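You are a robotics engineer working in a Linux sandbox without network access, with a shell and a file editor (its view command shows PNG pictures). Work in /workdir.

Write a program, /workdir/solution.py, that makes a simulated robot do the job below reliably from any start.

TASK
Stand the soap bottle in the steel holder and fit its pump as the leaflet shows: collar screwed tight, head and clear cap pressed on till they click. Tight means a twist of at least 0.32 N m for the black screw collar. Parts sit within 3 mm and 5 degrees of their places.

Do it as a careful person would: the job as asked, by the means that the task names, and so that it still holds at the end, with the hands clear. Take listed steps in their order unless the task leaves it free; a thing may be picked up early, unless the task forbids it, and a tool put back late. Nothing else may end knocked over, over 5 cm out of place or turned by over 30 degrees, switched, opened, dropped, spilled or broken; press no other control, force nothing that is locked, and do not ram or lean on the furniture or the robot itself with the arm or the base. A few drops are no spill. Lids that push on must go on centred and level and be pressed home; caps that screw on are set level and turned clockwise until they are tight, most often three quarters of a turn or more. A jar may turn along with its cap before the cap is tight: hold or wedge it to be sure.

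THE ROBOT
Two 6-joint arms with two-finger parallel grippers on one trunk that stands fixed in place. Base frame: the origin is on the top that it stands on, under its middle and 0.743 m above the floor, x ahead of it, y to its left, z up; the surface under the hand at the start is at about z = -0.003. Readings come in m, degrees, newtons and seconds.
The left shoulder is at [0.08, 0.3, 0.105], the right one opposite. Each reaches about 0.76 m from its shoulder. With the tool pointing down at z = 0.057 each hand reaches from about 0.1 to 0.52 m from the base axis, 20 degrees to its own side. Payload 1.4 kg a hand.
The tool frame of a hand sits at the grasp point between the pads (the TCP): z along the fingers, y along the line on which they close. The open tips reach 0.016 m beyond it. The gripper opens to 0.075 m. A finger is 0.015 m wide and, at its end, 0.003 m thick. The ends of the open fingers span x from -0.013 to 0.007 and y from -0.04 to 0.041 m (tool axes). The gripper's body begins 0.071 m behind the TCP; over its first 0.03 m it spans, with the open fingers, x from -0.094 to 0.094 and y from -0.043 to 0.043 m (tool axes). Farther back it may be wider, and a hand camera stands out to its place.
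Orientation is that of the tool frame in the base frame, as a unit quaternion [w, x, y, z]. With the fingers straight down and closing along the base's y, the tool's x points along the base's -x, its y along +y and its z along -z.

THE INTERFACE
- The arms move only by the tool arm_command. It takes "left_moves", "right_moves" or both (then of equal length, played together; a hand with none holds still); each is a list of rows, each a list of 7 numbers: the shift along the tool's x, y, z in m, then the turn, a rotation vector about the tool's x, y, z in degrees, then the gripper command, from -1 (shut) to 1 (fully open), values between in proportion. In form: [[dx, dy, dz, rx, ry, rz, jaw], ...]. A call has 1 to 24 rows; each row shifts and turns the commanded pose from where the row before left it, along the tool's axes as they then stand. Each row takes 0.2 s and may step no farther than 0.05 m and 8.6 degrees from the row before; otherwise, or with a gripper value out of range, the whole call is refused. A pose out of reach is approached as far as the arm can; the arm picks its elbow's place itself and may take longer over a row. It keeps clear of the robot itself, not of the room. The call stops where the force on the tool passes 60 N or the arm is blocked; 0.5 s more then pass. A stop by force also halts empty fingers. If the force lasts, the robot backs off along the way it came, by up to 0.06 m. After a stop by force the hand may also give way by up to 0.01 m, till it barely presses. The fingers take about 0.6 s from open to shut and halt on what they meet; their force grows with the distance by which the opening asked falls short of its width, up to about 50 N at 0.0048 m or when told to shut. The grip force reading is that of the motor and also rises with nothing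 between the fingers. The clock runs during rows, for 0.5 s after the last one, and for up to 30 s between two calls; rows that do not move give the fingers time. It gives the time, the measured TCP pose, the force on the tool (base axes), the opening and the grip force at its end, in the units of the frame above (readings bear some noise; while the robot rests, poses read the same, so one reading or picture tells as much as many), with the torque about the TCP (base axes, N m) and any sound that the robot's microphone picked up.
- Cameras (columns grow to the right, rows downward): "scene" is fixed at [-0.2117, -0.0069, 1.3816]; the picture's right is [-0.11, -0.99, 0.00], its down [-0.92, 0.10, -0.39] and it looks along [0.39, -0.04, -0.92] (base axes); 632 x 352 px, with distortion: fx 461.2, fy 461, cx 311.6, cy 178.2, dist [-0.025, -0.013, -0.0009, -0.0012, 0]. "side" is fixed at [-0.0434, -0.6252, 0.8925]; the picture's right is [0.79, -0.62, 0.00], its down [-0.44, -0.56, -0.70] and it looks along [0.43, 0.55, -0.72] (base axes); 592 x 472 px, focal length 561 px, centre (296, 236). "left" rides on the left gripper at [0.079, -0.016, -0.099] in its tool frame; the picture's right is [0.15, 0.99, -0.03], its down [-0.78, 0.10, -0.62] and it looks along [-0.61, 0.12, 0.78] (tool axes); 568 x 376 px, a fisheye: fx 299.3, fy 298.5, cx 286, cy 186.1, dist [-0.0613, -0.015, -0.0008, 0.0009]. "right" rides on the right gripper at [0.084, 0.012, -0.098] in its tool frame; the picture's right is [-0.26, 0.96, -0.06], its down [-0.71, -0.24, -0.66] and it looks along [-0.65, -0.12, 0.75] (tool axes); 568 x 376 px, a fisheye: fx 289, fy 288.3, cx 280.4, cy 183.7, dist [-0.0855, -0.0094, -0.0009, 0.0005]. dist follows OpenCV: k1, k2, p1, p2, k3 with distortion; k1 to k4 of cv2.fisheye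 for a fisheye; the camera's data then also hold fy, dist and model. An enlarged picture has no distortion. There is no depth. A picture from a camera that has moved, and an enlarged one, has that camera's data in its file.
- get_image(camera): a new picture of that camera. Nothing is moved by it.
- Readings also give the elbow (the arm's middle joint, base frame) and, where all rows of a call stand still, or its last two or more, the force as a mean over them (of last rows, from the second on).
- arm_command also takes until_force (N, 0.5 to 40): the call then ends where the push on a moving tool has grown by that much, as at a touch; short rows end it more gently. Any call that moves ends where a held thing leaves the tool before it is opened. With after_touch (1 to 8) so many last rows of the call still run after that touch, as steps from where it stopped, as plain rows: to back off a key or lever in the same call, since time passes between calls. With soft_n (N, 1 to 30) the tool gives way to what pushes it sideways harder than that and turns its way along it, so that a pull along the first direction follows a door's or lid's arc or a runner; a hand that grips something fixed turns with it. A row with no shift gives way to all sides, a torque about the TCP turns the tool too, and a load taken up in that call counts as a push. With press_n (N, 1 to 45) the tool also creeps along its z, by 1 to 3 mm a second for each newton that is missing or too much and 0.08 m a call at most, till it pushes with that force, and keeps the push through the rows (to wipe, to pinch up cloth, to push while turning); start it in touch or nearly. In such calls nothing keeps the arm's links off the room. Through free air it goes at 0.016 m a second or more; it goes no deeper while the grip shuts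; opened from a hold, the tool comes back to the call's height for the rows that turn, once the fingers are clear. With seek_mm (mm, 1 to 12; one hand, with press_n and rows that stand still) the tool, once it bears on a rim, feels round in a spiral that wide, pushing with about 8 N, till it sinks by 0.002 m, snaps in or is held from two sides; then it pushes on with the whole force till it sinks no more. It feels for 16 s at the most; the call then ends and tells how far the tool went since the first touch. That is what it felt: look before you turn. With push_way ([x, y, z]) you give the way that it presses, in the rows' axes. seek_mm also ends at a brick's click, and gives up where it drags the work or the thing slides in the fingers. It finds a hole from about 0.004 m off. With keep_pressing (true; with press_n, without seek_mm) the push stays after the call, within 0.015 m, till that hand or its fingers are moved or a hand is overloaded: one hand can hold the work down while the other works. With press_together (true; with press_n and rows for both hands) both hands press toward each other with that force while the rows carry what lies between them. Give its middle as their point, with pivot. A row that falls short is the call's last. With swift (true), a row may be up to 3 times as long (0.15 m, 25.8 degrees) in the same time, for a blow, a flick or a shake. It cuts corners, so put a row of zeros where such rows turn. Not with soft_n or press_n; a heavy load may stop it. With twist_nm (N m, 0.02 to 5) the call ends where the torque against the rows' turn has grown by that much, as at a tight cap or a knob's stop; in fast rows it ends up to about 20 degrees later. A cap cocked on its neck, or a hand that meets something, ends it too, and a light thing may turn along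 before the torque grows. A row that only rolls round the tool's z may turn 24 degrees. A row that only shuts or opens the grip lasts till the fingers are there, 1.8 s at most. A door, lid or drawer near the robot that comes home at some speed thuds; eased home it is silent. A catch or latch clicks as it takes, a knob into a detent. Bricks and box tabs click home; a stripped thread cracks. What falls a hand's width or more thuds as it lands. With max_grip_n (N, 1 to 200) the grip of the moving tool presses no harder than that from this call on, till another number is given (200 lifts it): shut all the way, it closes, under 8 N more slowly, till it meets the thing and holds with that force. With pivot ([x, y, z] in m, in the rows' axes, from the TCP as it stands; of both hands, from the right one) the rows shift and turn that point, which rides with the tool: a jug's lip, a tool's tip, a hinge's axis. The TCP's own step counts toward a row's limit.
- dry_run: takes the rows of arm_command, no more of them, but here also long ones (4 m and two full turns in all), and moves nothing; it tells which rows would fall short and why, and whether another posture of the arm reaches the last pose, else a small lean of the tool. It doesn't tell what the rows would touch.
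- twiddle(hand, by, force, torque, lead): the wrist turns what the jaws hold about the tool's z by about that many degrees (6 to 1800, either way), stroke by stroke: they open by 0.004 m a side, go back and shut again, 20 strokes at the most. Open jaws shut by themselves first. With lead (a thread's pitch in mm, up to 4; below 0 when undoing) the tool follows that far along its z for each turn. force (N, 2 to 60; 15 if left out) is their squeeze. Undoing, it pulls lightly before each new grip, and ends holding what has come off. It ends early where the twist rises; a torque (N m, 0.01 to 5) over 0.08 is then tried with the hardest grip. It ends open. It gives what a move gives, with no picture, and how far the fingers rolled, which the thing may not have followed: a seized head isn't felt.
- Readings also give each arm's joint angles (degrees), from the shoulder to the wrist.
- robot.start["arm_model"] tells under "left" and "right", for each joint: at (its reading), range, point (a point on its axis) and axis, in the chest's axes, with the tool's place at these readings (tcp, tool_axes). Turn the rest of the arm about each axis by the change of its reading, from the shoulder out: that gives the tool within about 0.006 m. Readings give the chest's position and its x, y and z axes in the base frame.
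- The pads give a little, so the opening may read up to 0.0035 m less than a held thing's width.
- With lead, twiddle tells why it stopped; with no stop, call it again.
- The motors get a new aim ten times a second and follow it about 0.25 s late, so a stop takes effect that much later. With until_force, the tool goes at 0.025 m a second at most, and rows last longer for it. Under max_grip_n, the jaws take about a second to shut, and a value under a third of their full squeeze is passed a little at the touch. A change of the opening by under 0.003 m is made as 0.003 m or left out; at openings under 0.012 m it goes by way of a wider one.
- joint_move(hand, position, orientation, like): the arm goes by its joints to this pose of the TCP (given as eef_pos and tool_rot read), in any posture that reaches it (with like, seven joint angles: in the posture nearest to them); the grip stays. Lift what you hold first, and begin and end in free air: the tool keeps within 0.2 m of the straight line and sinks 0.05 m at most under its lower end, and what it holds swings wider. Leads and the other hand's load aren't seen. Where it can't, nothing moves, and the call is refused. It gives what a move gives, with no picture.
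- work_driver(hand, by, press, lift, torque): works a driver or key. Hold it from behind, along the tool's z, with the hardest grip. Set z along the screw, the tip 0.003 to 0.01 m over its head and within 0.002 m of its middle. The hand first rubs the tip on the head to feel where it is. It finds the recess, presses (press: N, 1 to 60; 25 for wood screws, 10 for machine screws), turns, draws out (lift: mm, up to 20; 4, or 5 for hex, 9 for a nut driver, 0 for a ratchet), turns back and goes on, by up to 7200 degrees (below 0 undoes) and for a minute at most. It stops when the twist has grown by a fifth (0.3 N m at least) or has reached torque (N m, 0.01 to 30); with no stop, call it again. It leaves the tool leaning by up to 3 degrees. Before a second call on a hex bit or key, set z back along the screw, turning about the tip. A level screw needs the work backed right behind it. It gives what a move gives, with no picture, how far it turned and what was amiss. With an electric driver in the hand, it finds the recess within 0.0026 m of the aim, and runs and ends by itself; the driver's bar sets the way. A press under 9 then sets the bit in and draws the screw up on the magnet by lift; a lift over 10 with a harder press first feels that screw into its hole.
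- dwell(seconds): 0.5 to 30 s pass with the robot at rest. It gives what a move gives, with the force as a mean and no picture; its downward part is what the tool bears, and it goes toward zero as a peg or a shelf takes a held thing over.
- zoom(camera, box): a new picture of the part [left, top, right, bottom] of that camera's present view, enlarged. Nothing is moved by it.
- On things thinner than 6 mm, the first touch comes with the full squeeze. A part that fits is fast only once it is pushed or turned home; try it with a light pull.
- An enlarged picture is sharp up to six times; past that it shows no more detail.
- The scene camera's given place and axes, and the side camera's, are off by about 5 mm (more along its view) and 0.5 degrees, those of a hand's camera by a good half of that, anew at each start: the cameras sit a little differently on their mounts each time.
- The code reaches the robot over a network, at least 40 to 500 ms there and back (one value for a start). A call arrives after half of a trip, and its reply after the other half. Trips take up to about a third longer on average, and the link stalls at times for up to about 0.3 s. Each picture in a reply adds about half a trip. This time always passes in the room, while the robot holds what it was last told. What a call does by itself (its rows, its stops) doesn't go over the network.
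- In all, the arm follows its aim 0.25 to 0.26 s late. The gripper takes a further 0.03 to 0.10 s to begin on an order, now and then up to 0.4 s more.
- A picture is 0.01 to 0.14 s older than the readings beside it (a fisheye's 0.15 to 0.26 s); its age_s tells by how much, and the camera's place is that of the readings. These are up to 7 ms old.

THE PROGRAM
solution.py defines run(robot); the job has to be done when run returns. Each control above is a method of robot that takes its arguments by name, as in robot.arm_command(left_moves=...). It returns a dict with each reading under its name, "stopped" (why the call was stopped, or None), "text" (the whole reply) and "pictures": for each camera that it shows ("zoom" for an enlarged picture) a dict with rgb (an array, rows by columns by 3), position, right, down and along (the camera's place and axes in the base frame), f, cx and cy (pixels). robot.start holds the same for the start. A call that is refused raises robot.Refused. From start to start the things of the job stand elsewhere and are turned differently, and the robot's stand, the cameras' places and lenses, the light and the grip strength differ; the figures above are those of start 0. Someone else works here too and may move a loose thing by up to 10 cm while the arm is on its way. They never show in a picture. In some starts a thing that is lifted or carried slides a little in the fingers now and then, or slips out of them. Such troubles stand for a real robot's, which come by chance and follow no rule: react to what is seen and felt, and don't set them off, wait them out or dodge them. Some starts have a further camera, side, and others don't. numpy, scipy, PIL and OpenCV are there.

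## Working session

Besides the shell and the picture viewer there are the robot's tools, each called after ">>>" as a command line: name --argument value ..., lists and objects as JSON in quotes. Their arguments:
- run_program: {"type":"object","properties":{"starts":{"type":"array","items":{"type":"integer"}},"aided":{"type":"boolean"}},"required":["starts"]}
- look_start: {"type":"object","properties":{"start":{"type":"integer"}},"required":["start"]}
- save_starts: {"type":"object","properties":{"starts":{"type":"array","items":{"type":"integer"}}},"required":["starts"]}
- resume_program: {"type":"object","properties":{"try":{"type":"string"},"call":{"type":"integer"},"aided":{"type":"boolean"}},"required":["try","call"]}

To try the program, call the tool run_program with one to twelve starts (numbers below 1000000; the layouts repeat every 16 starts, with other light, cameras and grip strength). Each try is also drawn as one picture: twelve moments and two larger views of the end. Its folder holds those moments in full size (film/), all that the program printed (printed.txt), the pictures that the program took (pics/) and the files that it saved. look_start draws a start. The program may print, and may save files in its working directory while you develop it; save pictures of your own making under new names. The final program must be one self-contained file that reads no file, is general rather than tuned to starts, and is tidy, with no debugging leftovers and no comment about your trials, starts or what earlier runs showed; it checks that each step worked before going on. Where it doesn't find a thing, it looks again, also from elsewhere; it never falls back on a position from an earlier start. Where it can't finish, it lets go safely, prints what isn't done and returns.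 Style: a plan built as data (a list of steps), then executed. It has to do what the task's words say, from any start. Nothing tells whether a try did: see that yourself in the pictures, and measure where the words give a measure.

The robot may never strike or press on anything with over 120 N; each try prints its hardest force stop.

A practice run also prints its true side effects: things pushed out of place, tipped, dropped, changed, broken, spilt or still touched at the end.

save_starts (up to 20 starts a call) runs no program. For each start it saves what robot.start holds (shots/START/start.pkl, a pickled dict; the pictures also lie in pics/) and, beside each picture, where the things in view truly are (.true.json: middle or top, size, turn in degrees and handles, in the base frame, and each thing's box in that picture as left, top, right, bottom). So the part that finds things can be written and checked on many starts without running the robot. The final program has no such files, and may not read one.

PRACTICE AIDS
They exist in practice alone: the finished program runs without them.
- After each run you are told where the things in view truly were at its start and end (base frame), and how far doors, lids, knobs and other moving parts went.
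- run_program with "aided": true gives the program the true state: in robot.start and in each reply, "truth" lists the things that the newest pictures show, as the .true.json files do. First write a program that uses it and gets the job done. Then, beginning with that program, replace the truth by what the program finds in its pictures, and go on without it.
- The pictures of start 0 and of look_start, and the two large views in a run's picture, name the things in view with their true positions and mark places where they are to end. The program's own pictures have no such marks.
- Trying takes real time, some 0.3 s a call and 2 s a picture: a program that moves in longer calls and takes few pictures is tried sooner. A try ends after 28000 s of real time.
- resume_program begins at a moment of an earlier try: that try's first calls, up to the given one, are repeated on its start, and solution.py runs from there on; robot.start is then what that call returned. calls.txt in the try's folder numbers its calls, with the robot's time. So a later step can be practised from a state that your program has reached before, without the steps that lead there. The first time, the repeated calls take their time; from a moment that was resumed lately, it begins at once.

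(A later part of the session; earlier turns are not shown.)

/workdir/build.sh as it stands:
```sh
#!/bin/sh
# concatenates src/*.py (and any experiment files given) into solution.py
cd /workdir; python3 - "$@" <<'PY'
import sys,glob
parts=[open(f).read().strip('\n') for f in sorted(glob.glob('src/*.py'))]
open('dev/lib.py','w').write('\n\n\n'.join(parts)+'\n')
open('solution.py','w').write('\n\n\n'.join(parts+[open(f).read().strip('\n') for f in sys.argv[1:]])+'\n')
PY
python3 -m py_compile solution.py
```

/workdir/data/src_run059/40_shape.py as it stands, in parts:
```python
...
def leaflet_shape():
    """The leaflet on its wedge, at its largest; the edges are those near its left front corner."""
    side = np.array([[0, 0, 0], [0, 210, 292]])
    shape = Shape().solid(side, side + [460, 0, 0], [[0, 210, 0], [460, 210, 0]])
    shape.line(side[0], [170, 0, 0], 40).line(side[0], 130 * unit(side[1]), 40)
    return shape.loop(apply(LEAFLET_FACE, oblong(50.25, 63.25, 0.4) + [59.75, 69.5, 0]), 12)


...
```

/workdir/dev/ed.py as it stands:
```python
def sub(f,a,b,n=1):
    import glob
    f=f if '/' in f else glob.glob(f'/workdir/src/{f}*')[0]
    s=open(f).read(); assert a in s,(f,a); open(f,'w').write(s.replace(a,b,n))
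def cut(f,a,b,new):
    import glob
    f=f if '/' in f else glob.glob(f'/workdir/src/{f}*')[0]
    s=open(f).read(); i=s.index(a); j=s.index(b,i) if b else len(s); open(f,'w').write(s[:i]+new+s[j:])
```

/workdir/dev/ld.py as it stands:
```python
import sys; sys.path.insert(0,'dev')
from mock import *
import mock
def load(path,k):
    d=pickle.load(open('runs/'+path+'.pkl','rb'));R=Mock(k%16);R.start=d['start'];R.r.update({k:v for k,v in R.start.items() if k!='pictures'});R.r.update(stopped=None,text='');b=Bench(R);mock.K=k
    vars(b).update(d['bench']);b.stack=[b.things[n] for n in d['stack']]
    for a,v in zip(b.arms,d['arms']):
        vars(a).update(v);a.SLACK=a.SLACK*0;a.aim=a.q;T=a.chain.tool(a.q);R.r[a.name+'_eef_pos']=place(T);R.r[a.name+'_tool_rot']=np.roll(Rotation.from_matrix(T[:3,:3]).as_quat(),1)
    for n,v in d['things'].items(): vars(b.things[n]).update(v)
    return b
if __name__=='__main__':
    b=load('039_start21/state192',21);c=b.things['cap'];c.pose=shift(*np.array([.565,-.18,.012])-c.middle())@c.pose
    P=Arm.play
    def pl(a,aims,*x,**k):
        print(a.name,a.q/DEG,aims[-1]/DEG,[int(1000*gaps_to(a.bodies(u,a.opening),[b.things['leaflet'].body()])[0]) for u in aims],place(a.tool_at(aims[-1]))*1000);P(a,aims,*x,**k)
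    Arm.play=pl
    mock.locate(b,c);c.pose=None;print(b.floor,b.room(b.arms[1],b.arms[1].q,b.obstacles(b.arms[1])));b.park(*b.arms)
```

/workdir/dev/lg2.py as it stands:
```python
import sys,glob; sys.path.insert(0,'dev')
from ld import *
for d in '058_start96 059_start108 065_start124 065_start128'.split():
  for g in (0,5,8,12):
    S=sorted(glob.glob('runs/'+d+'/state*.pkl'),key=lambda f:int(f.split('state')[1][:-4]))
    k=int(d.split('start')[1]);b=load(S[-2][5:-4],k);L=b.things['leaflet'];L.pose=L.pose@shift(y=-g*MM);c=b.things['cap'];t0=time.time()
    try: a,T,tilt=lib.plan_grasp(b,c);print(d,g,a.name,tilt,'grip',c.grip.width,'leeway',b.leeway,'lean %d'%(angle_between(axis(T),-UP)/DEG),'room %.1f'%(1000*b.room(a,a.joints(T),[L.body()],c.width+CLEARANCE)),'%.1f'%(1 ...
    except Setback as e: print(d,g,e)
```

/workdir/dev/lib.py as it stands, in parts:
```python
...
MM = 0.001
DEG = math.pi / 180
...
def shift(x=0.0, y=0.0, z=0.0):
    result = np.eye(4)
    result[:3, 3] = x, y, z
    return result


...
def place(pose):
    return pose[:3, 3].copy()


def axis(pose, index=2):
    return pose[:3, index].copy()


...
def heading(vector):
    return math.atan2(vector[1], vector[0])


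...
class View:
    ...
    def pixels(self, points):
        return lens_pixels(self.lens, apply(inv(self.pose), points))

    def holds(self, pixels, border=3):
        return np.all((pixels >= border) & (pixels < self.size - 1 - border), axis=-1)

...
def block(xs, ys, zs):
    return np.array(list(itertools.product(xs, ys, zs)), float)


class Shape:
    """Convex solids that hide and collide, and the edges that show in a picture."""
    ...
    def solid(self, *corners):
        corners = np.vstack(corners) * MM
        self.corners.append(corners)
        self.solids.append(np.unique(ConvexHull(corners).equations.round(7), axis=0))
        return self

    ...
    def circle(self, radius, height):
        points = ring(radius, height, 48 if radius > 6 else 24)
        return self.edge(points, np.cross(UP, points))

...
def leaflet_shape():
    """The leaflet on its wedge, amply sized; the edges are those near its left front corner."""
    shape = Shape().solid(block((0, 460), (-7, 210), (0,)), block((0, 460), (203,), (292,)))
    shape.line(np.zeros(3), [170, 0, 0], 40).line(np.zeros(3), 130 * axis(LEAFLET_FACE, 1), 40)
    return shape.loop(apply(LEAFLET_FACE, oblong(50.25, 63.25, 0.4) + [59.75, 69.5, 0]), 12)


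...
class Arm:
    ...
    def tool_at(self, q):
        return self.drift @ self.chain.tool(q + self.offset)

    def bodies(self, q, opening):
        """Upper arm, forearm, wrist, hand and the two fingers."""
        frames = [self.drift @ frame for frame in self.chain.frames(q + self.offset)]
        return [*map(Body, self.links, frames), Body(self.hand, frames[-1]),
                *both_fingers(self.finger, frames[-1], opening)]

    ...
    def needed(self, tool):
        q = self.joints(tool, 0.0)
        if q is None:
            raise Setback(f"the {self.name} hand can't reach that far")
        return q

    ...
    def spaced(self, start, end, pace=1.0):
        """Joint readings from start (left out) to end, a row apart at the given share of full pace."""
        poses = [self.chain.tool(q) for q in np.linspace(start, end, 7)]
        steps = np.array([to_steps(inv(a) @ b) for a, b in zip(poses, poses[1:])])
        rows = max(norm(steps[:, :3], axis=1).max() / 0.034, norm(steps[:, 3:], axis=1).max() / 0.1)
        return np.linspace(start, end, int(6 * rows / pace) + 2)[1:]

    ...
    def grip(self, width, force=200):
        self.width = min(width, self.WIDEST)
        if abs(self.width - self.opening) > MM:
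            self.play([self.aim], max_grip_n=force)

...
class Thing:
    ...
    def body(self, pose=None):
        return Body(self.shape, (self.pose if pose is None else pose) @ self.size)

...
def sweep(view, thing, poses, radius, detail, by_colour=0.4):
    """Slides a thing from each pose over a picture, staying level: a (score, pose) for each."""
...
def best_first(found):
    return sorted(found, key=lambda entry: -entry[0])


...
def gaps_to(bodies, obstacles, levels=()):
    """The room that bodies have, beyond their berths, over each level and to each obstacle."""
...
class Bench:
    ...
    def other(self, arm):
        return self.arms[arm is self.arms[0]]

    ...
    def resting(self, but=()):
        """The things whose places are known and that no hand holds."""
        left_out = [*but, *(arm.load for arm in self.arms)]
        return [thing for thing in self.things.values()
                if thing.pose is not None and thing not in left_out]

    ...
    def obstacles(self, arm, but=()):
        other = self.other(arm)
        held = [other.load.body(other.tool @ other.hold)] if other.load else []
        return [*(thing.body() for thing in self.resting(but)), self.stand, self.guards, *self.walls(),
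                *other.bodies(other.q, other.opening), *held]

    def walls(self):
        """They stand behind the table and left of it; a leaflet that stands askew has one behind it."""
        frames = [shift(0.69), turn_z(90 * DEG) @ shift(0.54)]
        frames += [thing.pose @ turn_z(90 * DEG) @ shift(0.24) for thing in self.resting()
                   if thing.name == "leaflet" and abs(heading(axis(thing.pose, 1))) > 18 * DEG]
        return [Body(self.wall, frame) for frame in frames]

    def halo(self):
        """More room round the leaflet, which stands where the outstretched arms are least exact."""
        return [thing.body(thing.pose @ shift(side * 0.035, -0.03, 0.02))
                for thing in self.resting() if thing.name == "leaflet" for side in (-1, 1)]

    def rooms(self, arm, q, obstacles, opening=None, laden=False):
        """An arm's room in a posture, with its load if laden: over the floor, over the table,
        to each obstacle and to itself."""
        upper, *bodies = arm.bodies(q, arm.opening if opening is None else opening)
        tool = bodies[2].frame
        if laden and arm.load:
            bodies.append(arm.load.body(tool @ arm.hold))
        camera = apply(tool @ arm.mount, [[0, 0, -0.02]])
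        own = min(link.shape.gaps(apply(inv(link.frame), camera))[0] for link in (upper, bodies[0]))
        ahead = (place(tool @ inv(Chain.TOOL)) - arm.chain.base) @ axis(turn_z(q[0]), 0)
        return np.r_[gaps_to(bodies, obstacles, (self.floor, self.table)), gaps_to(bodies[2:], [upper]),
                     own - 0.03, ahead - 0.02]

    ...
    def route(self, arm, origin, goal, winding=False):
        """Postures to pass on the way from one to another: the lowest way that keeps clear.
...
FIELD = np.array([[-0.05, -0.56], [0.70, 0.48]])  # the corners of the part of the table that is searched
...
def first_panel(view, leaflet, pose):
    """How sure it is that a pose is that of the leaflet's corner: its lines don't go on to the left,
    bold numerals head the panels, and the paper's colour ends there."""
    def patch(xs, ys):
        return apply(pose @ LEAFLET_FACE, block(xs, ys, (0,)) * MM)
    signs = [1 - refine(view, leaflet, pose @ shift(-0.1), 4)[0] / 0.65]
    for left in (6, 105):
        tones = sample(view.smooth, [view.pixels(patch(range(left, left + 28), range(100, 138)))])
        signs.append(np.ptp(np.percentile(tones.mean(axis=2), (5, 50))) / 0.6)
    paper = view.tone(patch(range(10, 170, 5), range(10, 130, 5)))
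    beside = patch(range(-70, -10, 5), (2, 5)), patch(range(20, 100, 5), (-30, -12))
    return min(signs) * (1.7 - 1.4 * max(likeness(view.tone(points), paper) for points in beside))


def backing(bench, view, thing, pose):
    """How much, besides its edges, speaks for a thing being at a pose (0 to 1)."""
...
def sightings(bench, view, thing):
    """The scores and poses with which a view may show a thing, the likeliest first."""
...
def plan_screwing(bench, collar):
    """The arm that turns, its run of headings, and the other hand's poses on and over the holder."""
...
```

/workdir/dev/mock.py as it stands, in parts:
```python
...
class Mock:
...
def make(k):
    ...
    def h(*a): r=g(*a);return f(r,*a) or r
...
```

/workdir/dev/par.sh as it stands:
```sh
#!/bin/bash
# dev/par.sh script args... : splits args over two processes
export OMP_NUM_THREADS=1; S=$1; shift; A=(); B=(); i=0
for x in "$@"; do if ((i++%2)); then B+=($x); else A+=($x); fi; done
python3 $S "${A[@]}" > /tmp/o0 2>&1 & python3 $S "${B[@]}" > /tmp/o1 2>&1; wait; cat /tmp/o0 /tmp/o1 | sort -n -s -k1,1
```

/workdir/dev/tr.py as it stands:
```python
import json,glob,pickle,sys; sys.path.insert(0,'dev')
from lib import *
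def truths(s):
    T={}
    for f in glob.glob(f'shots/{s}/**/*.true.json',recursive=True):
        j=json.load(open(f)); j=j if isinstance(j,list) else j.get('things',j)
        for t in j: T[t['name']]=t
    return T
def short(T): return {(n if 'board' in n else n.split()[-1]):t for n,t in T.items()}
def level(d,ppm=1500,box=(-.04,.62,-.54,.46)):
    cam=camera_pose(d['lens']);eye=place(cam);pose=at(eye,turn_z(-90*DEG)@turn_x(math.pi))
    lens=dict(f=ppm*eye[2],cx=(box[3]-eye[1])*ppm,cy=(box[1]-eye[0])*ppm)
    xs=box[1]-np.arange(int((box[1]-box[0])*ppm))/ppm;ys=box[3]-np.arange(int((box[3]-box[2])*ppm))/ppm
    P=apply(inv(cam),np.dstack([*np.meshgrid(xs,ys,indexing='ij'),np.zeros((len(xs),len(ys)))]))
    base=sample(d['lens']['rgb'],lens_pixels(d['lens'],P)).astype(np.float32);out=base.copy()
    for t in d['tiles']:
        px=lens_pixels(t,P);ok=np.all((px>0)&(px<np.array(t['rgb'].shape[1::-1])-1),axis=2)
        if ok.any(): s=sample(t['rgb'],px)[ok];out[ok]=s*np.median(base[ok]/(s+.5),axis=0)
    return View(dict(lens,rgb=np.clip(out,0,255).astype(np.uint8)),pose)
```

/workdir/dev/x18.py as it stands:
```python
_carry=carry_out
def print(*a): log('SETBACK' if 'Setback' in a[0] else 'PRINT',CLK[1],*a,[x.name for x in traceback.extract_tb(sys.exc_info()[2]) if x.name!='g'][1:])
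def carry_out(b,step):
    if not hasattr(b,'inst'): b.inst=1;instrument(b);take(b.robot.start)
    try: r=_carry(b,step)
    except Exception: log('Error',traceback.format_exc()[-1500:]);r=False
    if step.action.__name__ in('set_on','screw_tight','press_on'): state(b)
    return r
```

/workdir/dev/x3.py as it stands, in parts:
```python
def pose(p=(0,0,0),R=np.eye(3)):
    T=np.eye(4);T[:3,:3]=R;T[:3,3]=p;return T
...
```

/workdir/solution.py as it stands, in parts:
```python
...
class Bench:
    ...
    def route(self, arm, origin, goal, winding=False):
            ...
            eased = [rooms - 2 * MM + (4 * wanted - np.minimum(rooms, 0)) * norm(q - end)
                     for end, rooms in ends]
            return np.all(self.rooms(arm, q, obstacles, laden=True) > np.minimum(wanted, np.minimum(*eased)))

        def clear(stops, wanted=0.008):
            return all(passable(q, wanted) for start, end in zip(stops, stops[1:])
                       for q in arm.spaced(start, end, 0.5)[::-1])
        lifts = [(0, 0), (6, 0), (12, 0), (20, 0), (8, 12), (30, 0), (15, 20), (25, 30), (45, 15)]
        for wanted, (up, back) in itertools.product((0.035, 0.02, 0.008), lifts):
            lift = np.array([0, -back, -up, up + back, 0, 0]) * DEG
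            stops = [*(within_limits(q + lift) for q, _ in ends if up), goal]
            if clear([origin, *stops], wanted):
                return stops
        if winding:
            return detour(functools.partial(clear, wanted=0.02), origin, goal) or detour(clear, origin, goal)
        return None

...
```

```bash
cd /workdir && cat > dev/bl.py <<'EOF'
import sys; sys.path.insert(0,'dev')
from ld import *
for st in ('258','271','285'):
    b=load('067_start140/state'+st,140);c=b.things['collar']
    for a in b.arms: a.grip(0)
    arm,arc,on,over=lib.plan_screwing(b,c);h=b.other(arm)
    stops=b.route(h,h.q,h.needed(over),True);print(st,h.q/DEG,[s/DEG for s in stops]);q=h.q
    if st=='271': continue
    for s in stops:
        P=h.spaced(q,s);q=s;print('seg',len(P))
        for i,u in enumerate(P):
            if i%2 or i==len(P)-1: print(' ',i+1,u/DEG,place(h.tool_at(u))*1000,{t.name:int(1000*g) for t in b.resting() if (g:=gaps_to(h.bodies(u,0),[t.body()])[0])<.039},b.rooms(h,u,[],0)[1:]*1000)
EOF
python3 dev/bl.py; sed -n 258,275p runs/067_start140/calls.txt
```

```text
258 [-52. -32.  -3.  83.   1.  -1.] [array([ 29.,  43.,  -5.,  69.,  67., -19.])]
seg 27
  2 [-46. -27.  -3.  82.   6.  -2.] [ 205. -435.  298.] {} [ 40.  40.  79. 112.]
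  4 [-40. -21.  -4.  81.  11.  -3.] [ 244. -422.  283.] {} [ 40.  40.  82. 146.]
  6 [-34. -16.  -4.  80.  16.  -5.] [ 279. -403.  267.] {} [ 40.  40.  84. 180.]
  8 [-28. -10.  -4.  79.  20.  -6.] [ 311. -376.  249.] {} [ 40.  40.  87. 212.]
  10 [-22.  -4.  -4.  78.  25.  -7.] [ 337. -344.  231.] {} [ 40.  40.  90. 242.]
  12 [-16.   1.  -4.  77.  30.  -9.] [ 357. -307.  212.] {} [ 40.  40.  92. 270.]
  14 [-10.   7.  -4.  76.  35. -10.] [ 370. -266.  192.] {} [ 40.  40.  95. 296.]
  16 [ -4.  12.  -5.  75.  40. -11.] [ 377. -223.  171.] {} [ 40.  40.  96. 319.]
  18 [  2.  18.  -5.  74.  45. -13.] [ 376. -180.  150.] {} [ 40.  40.  97. 339.]
  20 [  8.  24.  -5.  73.  50. -14.] [ 368. -136.  129.] {} [ 40.  40.  99. 356.]
  22 [ 14.  29.  -5.  72.  55. -16.] [353. -94. 107.] {} [ 40.  40. 100. 370.]
  24 [ 20.  35.  -5.  71.  59. -17.] [331. -55.  85.] {} [ 40.  40. 101. 381.]
  26 [ 26.  40.  -5.  70.  64. -18.] [303. -20.  63.] {'holder': 30, 'bottle': 27, 'cap': 24} [ 40.  40. 102. 388.]
  27 [ 29.  43.  -5.  69.  67. -19.] [287.  -4.  52.] {'holder': 20, 'bottle': 12, 'pump': 26, 'collar': 25, 'head': 29, 'cap': 23} [ 40.  40. 102. 390.]
271 [-52. -33.  -3.  82.   1.   0.] [array([ 29.,  43.,  -6.,  69.,  67., -19.])]
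285 [-51. -32.  -4.  82.  -0.   0.] [array([ 29.,  43.,  -5.,  69.,  67., -19.])]
seg 27
  2 [-45. -27.  -4.  81.   5.  -1.] [ 208. -436.  301.] {} [ 40.  40.  81. 112.]
  4 [-39. -21.  -4.  80.  10.  -2.] [ 247. -423.  285.] {} [ 40.  40.  84. 147.]
  6 [-33. -16.  -4.  79.  15.  -4.] [ 282. -402.  268.] {} [ 40.  40.  86. 181.]
  8 [-27. -10.  -4.  78.  20.  -5.] [ 313. -375.  250.] {} [ 40.  40.  88. 213.]
  10 [-21.  -4.  -4.  77.  25.  -7.] [ 339. -343.  232.] {} [ 40.  40.  91. 243.]
  12 [-15.   1.  -4.  76.  30.  -8.] [ 359. -305.  212.] {} [ 40.  40.  94. 271.]
  14 [ -9.   7.  -4.  75.  35. -10.] [ 372. -265.  192.] {} [ 40.  40.  95. 297.]
  16 [ -3.  12.  -5.  74.  39. -11.] [ 378. -222.  171.] {} [ 40.  40.  96. 320.]
  18 [  3.  18.  -5.  73.  44. -12.] [ 377. -178.  150.] {} [ 40.  40.  98. 340.]
  20 [  9.  24.  -5.  72.  49. -14.] [ 368. -135.  128.] {} [ 40.  40.  99. 357.]
  22 [ 14.  29.  -5.  71.  54. -15.] [353. -94. 107.] {} [ 40.  40. 100. 370.]
  24 [ 20.  35.  -5.  70.  59. -17.] [331. -55.  85.] {} [ 40.  40. 101. 381.]
  26 [ 26.  40.  -5.  69.  64. -18.] [304. -20.  63.] {'holder': 30, 'bottle': 27, 'cap': 24} [ 40.  40. 102. 387.]
  27 [ 29.  43.  -5.  69.  67. -19.] [288.  -4.  52.] {'holder': 20, 'bottle': 12, 'pump': 26, 'collar': 25, 'head': 29, 'cap': 22} [ 40.  40. 102. 389.]
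258 445.2 s arm_command
259 446.5 s arm_command
260 447.8 s arm_command
261 458.4 s arm_command
262 459.3 s arm_command
263 460.2 s arm_command
264 461.1 s arm_command
265 462.0 s arm_command
266 467.4 s arm_command
267 468.7 s arm_command
268 472.8 s arm_command
269 473.0 s zoom
270 476.8 s arm_command
271 476.9 s zoom
272 491.0 s arm_command
273 501.4 s arm_command
274 502.3 s arm_command
275 503.2 s arm_command
```

```bash
cd /workdir && cat > dev/bl2.py <<'EOF'
import sys; sys.path.insert(0,'dev')
from ld import *
b=load('067_start140/state258',140);T=make(12)
for n,t in b.things.items(): print(n,None if t.pose is None else (place(t.pose)*1000,round(heading(axis(t.pose,0))/DEG)),place(T.things[n].pose)*1000)
EOF
python3 dev/bl2.py; head -8 runs/067_start140/log.txt; ls runs/067_start140/plan*
```

```text
leaflet (array([ 577., -354.,   -9.]), -94) [420. -98.  -8.]
holder (array([322.,  47.,  -9.]), 81) [320.  50.  -8.]
rack (array([308., 226.,  -9.]), -71) [305. 229.  -9.]
board (array([ 271., -222.,   -9.]), 50) [ 272. -218.   -8.]
bottle (array([321.,  46.,   2.]), 171) [285. 150.  -1.]
pump (array([322.,  46., 111.]), -39) [335. 276. 103.]
collar (array([321.,  46., 105.]), 61) [ 339. -227.   -1.]
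head (array([292., -86.,  -8.]), 126) [292. -81.  -8.]
cap (array([ 348., -178.,   10.]), 173) [ 356. -150.   11.]
 planview scene 19
survey [15.3, 19] ? ? ? ? ? ? ? ? ?
survey [15.3, 19] ? ? ? ? ? ? ? ? ?
 planview scene 75
calib 15 [0.77 0.68 0.74] [0.64 0.71 0.79] least 0.5249814016984029
  recog 79 cap #1 [0.56 0.59] sup 5.2 True [ 355. -153.    8.] t90 h72
  recog 87 head #2 [0.74 0.75] sup 8.8 True [293. -86.   2.] t0 h28
  recog 95 collar #3 [0.76 0.73] sup 10.5 True [ 338. -233.   11.] t1 h38
runs/067_start140/plan19.jpg
runs/067_start140/plan75.jpg
```

```bash
cd /workdir && python3 -c "
import cv2
im=cv2.imread('runs/067_start140/plan19.jpg');print(im.shape)
for x,y in ((.577,-.354),(.42,-.098)): cv2.circle(im,(int((.48-y)*1500),int((.70-x)*1500)),14,(0,0,255),3)
cv2.imwrite('v/a.png',cv2.resize(im,None,fx=.75,fy=.75,interpolation=cv2.INTER_AREA))"; cat dev/lf.py
```

```text
(1125, 1560, 3)
"""offline leaflet search on saved plans"""
import sys,time,os,glob,pickle; sys.path.insert(0,'dev')
from lib import *
import lib
np.set_printoptions(precision=2,suppress=True,linewidth=190)
def load(run):
    st=sorted(glob.glob(run+'/state*.pkl'),key=os.path.getmtime);pl=sorted(glob.glob(run+'/plan*.jpg'),key=lambda f:int(f.split('plan')[-1][:-4]))
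    d=pickle.load(open(st[0],'rb'))
    class R: start=d['start']
    b=Bench(R)
    for a in b.arms: a.q=a.parked.copy()
    L=R.start['pictures']['scene'];rgb=cv2.imread(pl[0])[...,::-1];H,W=rgb.shape[:2]
    xs,ys=(np.arange(far,near,-1/1500) for near,far in FIELD.T)
    px=lens_pixels(L,apply(inv(camera_pose(L)),np.dstack([*np.meshgrid(xs,ys,indexing='ij'),np.outer(xs,0*ys)])))
    v=level_view(rgb.copy(),place(camera_pose(L)),1500,np.all((px>0)&(px<np.array(L['rgb'].shape[1::-1])-1),axis=2))
    lib.plan_view=lambda *a:v
    return b,next(outlooks(b)),d
if __name__=='__main__':
  for run in sys.argv[1:]:
    b,v,d=load(run) if '/' in run else __import__('sv').load(int(run))[1:];t=b.things['leaflet']
    step = max(0.12 * v.pose[2, 3], 0.05)
    spots = block(*(np.arange(near + step / 2, far, step) for near, far in FIELD.T), [b.table])
    f=search(v,t,spots[v.holds(v.pixels(spots))],.55*step,lambda pose:any(norm(place(pose) - arm.chain.base) < 0.575 for arm in b.arms))
    f=best_first([(.7*s+.3*backing(b,v,t,p),s,backing(b,v,t,p),p) for s,p in f]);g=[x for x in f if norm(place(x[3]-f[0][3]))>.04]
    print(run,*['| %.2f %.2f %.2f %s'%(*x[:3],(place(x[3])*1000)[:2].astype(int)) for x in [f[0],*g[:2]]],flush=True)
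```

View /workdir/v/a.png

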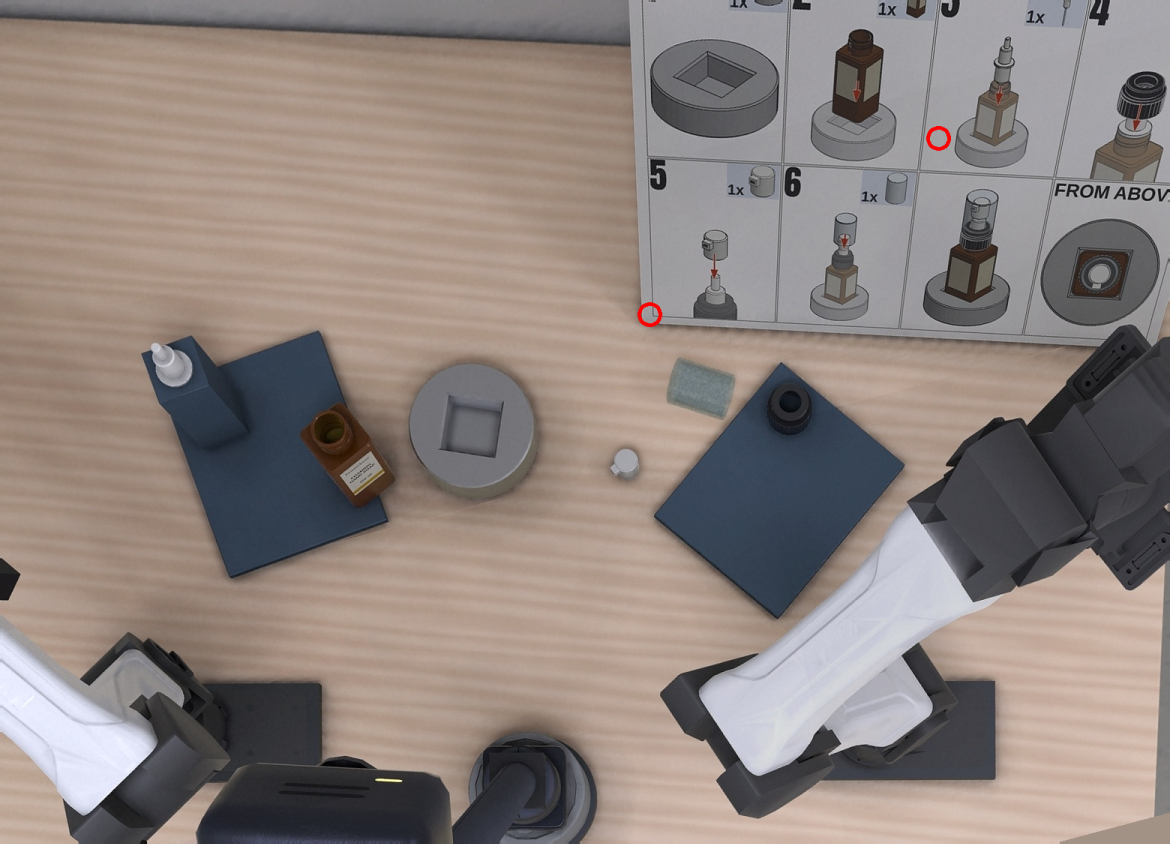

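```bash
cd /workdir && cat > dev/lf2.py <<'EOF'
import sys; sys.path.insert(0,'dev')
from lf import *
b,v,d=load(sys.argv[1]);t=b.things['leaflet'];true=np.array([.42,-.098])
step = max(0.12 * v.pose[2, 3], 0.05)
spots = block(*(np.arange(near + step / 2, far, step) for near, far in FIELD.T), [b.table]);spots=spots[v.holds(v.pixels(spots))]
P=[shift(*s)@r for s in spots for r in t.rough_rests]
f=best_first(sweep(v,t,P,.55*step,28));pl=[]
for s,p in f:
    if all(norm(place(p)-o)>.025 for o in pl) and len(pl)<30: pl.append(place(p));print(len(pl),'%.2f'%s,place(p)*1000,round(heading(axis(p,0))/DEG),'<<<'*int(norm(place(p)[:2]-true)<.025))
print(step,[('%.2f'%s,place(p)*1000) for s,p in sightings(b,v,t)])
EOF
python3 dev/lf2.py runs/067_start140
```

```text
1 0.66 [ 292.26 -308.48    0.  ] -24 
2 0.64 [437.48 -93.27  -0.  ] -88 <<<
3 0.63 [  31.68 -562.59    0.  ] -80 
4 0.52 [293.57 129.73   0.  ] -56 
5 0.51 [ 625.45 -484.8     0.  ] -76 
6 0.47 [ 156.14 -196.98    0.  ] -24 
7 0.46 [ 586.56 -347.38    0.  ] -92 
8 0.45 [ 416.73 -419.99    0.  ] -56 
9 0.45 [  91.33 -569.07    0.  ] -64 
10 0.43 [ 586.56 -471.84    0.  ] -100 
11 0.42 [ 410.24 -295.52    0.  ] -60 
12 0.42 [300.05 -53.07   0.  ] -28 
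13 0.42 [267.64  84.36   0.  ] -28 
14 0.41 [279.3  108.97   0.  ] -32 
15 0.40 [397.28 -99.76   0.  ] -24 <<<
16 0.40 [ 128.91 -217.74    0.  ] -120 
17 0.39 [ 528.23 -340.89    0.  ] -96 
18 0.39 [ 547.67 -465.36    0.  ] -96 
19 0.37 [ 586.56 -314.97    0.  ] -68 
20 0.36 [ 534.71 -439.43    0.  ] -60 
21 0.36 [ 443.96 -412.19    0.  ] -64 
22 0.36 [351.91 260.68   0.  ] -40 
23 0.35 [ 403.76 -190.5     0.  ] -36 
24 0.34 [ 521.75 -242.36    0.  ] -64 
25 0.33 [ 423.21 -217.74    0.  ] -92 
26 0.33 [443.96 -46.59   0.  ] -24 
27 0.33 [300.05 -20.66   0.  ] -60 
28 0.31 [   5.75 -582.03    0.  ] -52 
29 0.31 [ 135.39 -387.58    0.  ] -144 
30 0.30 [  18.71 -158.09    0.  ] -36 
0.163356 [('0.54', array([ 567.5 , -340.36,   -0.07])), ('0.52', array([ 410.  , -320.82,    0.04])), ('0.51', array([ 509.24, -333.25,   -0.08])), ('0.47', array([ 571.64, -464.8 ,   -0.15])), ('0.45', array([ 156.4 , -197.2 ,    0.04])), ('0.43', array([429.98, -99.31,  -0.01])), ('0.32', array([274.1 , 122.35,  -0.03])), ('0.32', array([ 416.55, -419.11,   -0.12]))]
```

```bash
cd /workdir && cat > dev/lf3.py <<'EOF'
import sys; sys.path.insert(0,'dev')
from lf import *
import mock
for n,run in enumerate(sys.argv[1:]):
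    try: b,v,d=load(run)
    except IndexError: continue
    k=int(run.split('start')[1])%16;t=b.things['leaflet'];T=mock.make(k).things['leaflet'].pose;t0=time.time()
    f=list(sightings(b,v,t));ok=[x for x in f if norm(place(x[1]-T)[:2])<.04];no=[x for x in f if norm(place(x[1]-T)[:2])>=.04]
    m=(ok[0][0] if ok else 0)-(no[0][0] if no else .3)
    print('%d'%(100*m),run[5:],k,*['| %.2f b%.2f %s s%.2f'%(x[0],backing(b,v,t,x[1]),(place(x[1]-T)*1000)[:2].astype(int),norm(x[1][:3,0])) for x in ok[:1]+no[:1]],'%ds'%(time.time()-t0),flush=True)
EOF
dev/par.sh dev/lf3.py runs/05[389]_* runs/06[57]_* | head -22
```

```text
-65 065_start127 15 | 0.65 b0.67 [-368   41] s1.00 1s
-49 058_start95 15 | 0.49 b0.54 [-191 -128] s1.00 1s
-16 059_start111 15 | 0.31 b0.05 [27 28] s1.00 | 0.48 b0.02 [-136 -197] s1.00 0s
-11 067_start140 12 | 0.43 b0.46 [ 9 -1] s1.00 | 0.54 b0.24 [ 147 -242] s1.00 1s
-8 065_start152 8 | 0.51 b0.86 [1 7] s1.00 | 0.60 b0.06 [-134  188] s1.00 1s
0 065_start137 9 | 0.84 b0.85 [ 20 -14] s1.00 | 0.85 b0.96 [138 -69] s1.00 1s
0 067_start133 5 | 0.95 b1.16 [9 0] s1.00 | 0.94 b1.18 [157 -36] s1.00 1s
2 067_start134 6 | 0.94 b1.17 [ 9 -1] s1.00 | 0.92 b1.13 [127 -23] s1.00 1s
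5 058_start100 4 | 0.96 b1.20 [ 17 -13] s1.00 | 0.90 b1.06 [147 -42] s1.00 1s
6 059_start108 12 | 0.57 b0.87 [26  0] s1.00 | 0.51 b0.00 [ 152 -261] s1.00 1s
8 067_start138 10 | 0.92 b1.14 [9 1] s1.00 | 0.84 b1.04 [166  -8] s1.00 1s
9 059_start109 13 | 0.64 b1.21 [ 5 -3] s1.00 | 0.55 b0.02 [-195 -232] s1.00 1s
12 058_start99 3 | 0.69 b0.27 [23 -9] s1.00 | 0.57 b0.04 [-205 -328] s1.00 1s
15 053_start79 15 | 0.86 b1.07 [11 -9] s1.00 | 0.71 b0.40 [ 84 -47] s1.00 1s
17 067_start132 4 | 0.97 b1.23 [9 7] s1.00 | 0.79 b0.64 [133 -29] s1.00 1s
19 053_start72 8 | 0.93 b1.13 [ 0 14] s1.00 | 0.74 b0.45 [129   3] s1.00 1s
19 067_start124 12 | 0.70 b1.18 [24  4] s1.00 | 0.51 b0.01 [ 154 -257] s1.00 1s
20 065_start124 12 | 0.70 b1.19 [24  4] s1.00 | 0.50 b0.01 [ 154 -257] s1.00 1s
21 058_start102 6 | 0.85 b0.90 [ 6 -2] s1.00 | 0.64 b0.22 [ 65 -22] s1.00 1s
23 053_start74 10 | 0.95 b1.20 [17 -2] s1.00 | 0.71 b0.49 [141 -24] s1.00 1s
23 059_start104 8 | 0.94 b1.30 [7 7] s1.00 | 0.71 b0.46 [108  -1] s1.00 1s
23 065_start120 8 | 0.72 b1.48 [-14  -8] s1.00 | 0.49 b0.10 [-171 -182] s1.00 1s
```

```bash
cd /workdir && python3 - <<'EOF'
import sys; sys.path.insert(0,'dev')
from ed import *
sub('40','''amply sized; the edges are those near its left front corner."""
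    shape = Shape().solid(block((0, 460), (-7, 210), (0,)), block((0, 460), (203,), (292,)))''','''at its largest; the edges are those near its left front corner."""
    shape = Shape().solid(block((0, 460), (0, 210), (0,)), block((0, 460), (210,), (292,)))''')
sub('70','''*self.walls(),
                *other.bodies(other.q, other.opening), *held]''','''*self.walls(),
                *self.halo(5 * MM), *other.bodies(other.q, other.opening), *held]''')
cut('70','    def halo(self):','    def rooms(','''    def halo(self, room=0.033):
        """More room round the leaflet: it is seen only from afar, and outstretched arms are least exact."""
        return [thing.body(thing.pose @ shift(side * room, -room, 0.6 * room))
                for thing in self.resting() if thing.name == "leaflet" for side in (-1, 1)]

''')
EOF
./build.sh; dev/par.sh dev/lf3.py runs/05[389]_* runs/06[57]_* | head -16
```

```text
6 065_start137 9 | 0.65 b0.69 [ 17 -13] s1.00 | 0.59 b0.76 [138 -69] s1.00 2s
6 067_start133 5 | 0.71 b0.88 [-7  0] s1.00 | 0.65 b0.98 [158 -36] s1.00 2s
9 067_start134 6 | 0.70 b0.84 [-5  0] s1.00 | 0.61 b0.88 [128 -23] s1.00 2s
10 058_start100 4 | 0.76 b0.81 [ -1 -10] s1.00 | 0.65 b0.93 [146 -42] s1.00 2s
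10 065_start152 8 | 0.70 b0.75 [ 0 15] s1.00 | 0.59 b0.36 [132  30] s1.00 1s
11 067_start124 12 | 0.69 b0.70 [-1  5] s1.00 | 0.57 b0.29 [  -8 -115] s1.00 2s
12 065_start124 12 | 0.69 b0.71 [-1  5] s1.00 | 0.56 b0.29 [  -8 -115] s1.00 2s
13 053_start72 8 | 0.66 b0.70 [-5 13] s1.00 | 0.52 b0.25 [126   2] s1.00 2s
14 059_start108 12 | 0.69 b0.66 [-4  0] s1.00 | 0.55 b0.21 [ -10 -120] s1.00 2s
14 067_start132 4 | 0.72 b0.91 [-5  8] s1.00 | 0.57 b0.70 [135 -29] s1.00 2s
16 053_start79 15 | 0.65 b0.78 [ 7 -8] s1.00 | 0.48 b0.29 [ 85 -47] s1.00 2s
17 053_start76 12 | 0.70 b0.78 [7 1] s1.00 | 0.52 b0.17 [  -1 -118] s1.00 2s
18 059_start104 8 | 0.71 b0.88 [4 7] s1.00 | 0.52 b0.33 [105  -2] s1.00 2s
18 067_start140 12 | 0.70 b0.74 [-6  7] s1.00 | 0.51 b0.17 [ -13 -223] s1.00 1s
18 053_start88 8 | 0.75 b0.79 [-12 -11] s1.00 | 0.57 b0.34 [111 -17] s1.00 1s
18 059_start111 15 | 0.68 b0.86 [ 9 -1] s1.00 | 0.49 b0.42 [90 14] s1.00 1s
```

```bash
cd /workdir && python3 - <<'EOF'
import sys; sys.path.insert(0,'dev')
from ed import *
sub('75','patch(range(20, 100, 5), (-30, -12))','patch(range(10, 170, 5), range(-70, -10, 8))')
EOF
./build.sh; dev/par.sh dev/lf3.py runs/04[67]_* runs/05[389]_* runs/06[57]_* > /tmp/lf.txt; wc -l /tmp/lf.txt; head -12 /tmp/lf.txt; echo true; awk '{print $5}' /tmp/lf.txt | sort -n | head -12 | tr '\n' ' '; echo; awk '{print $6}' /tmp/lf.txt | sort | head -12 | tr '\n' ' '; echo; echo false; cut -d'|' -f3 /tmp/lf.txt | awk '{print $1 $2}' | sort -rn | head -12 | tr '\n' ' '
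```

```text
63 /tmp/lf.txt
11 065_start152 8 | 0.70 b0.75 [ 0 15] s1.00 | 0.59 b0.36 [132  30] s1.00 1s
12 047_start60 12 | 0.61 b0.76 [2 4] s1.00 | 0.49 b0.16 [ -10 -116] s1.00 2s
12 067_start124 12 | 0.69 b0.72 [-1  5] s1.00 | 0.57 b0.29 [  -8 -115] s1.00 2s
12 059_start105 9 | 0.71 b0.74 [  3 -11] s1.00 | 0.59 b0.90 [ 35 -19] s1.00 2s
12 065_start124 12 | 0.69 b0.72 [-1  5] s1.00 | 0.56 b0.29 [  -8 -115] s1.00 2s
13 053_start72 8 | 0.66 b0.70 [-5 13] s1.00 | 0.52 b0.27 [126   2] s1.00 2s
15 059_start108 12 | 0.70 b0.68 [-4  0] s1.00 | 0.55 b0.21 [ -10 -120] s1.00 2s
15 059_start111 15 | 0.68 b0.86 [ 9 -1] s1.00 | 0.52 b0.51 [90 14] s1.00 1s
16 053_start79 15 | 0.65 b0.78 [ 7 -8] s1.00 | 0.48 b0.28 [ 85 -47] s1.00 2s
16 047_start49 1 | 0.66 b0.70 [2 1] s1.00 | 0.49 b0.38 [102 -21] s1.00 1s
17 053_start76 12 | 0.70 b0.78 [7 1] s1.00 | 0.52 b0.17 [  -1 -118] s1.00 2s
18 058_start102 6 | 0.63 b0.59 [ 5 -5] s1.00 | 0.44 b0.10 [   0 -190] s1.00 2s
true
0.61 0.63 0.64 0.65 0.65 0.65 0.65 0.66 0.66 0.66 0.66 0.66 
b0.59 b0.60 b0.61 b0.62 b0.64 b0.65 b0.65 b0.68 b0.69 b0.70 b0.70 b0.70 
false
0.59b0.90 0.59b0.36 0.57b0.33 0.57b0.29 0.56b0.29 0.55b0.21 0.54b0.32 0.52b0.84 0.52b0.51 0.52b0.37 0.52b0.33 0.52b0.27 
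```

```bash
cd /workdir && python3 - <<'EOF'
import sys; sys.path.insert(0,'dev')
from ed import *
sub('70','''        for wanted, (up, back) in itertools.product((0.035, 0.02, 0.008), lifts):
''','''        lifts = np.roll(lifts, -3 * len(arm.mishaps), axis=0)  # after a mishap, higher ways come first
        for wanted, (up, back) in itertools.product((0.035, 0.02, 0.008), lifts):
''')
EOF
./build.sh; awk 'length>110' solution.py; sed -i 's/for g in (0,5,8,12)/for g in (0,)/' dev/lg2.py; python3 dev/lg2.py; dev/par.sh dev/mock.py 0 12 9 14 && ./build.sh dev/dbg.py dev/x18.py
```

```text
058_start96 0 right None grip 37.5 leeway 0 lean 29 room 8.0 8.0 0s
059_start108 0 right 1.5707963267948966 grip 50 leeway 0 lean 20 room 8.6 13.7 1s
065_start124 0 right 1.5707963267948966 grip 50 leeway 0 lean 20 room 5.3 9.0 1s
065_start128 0 right None grip 37.5 leeway 0 lean 29 room 8.4 8.4 0s
0 |bot L11 |pum L29 |col R18 |sc R66 T0.80 straight g0.9 l66 F25 |hea R18 F59 |pr F61 |cap R~90:27 (0) R29 |pr F61 34s
9 |bot L18 |pum L36 |col R11 |sc R78 T0.63 back g-1.3 l66 F20 |hea R17 F35 |pr F78 |cap R26 |pr F78 45s
12 |bot L11 |pum L24 |col R24 |sc L180 T0.67 back g-1.7 l66 F21 |hea R24 F40 |pr F56 |cap R~90:20 (0) R29 |pr F55 46s
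14 |bot L24 |pum R42 |col R18 |sc R84 T0.82 back g-0.4 l66 F28 |hea R18 F49 |pr F47 |cap R~90:2 (0) R29 |pr F47 48s
```

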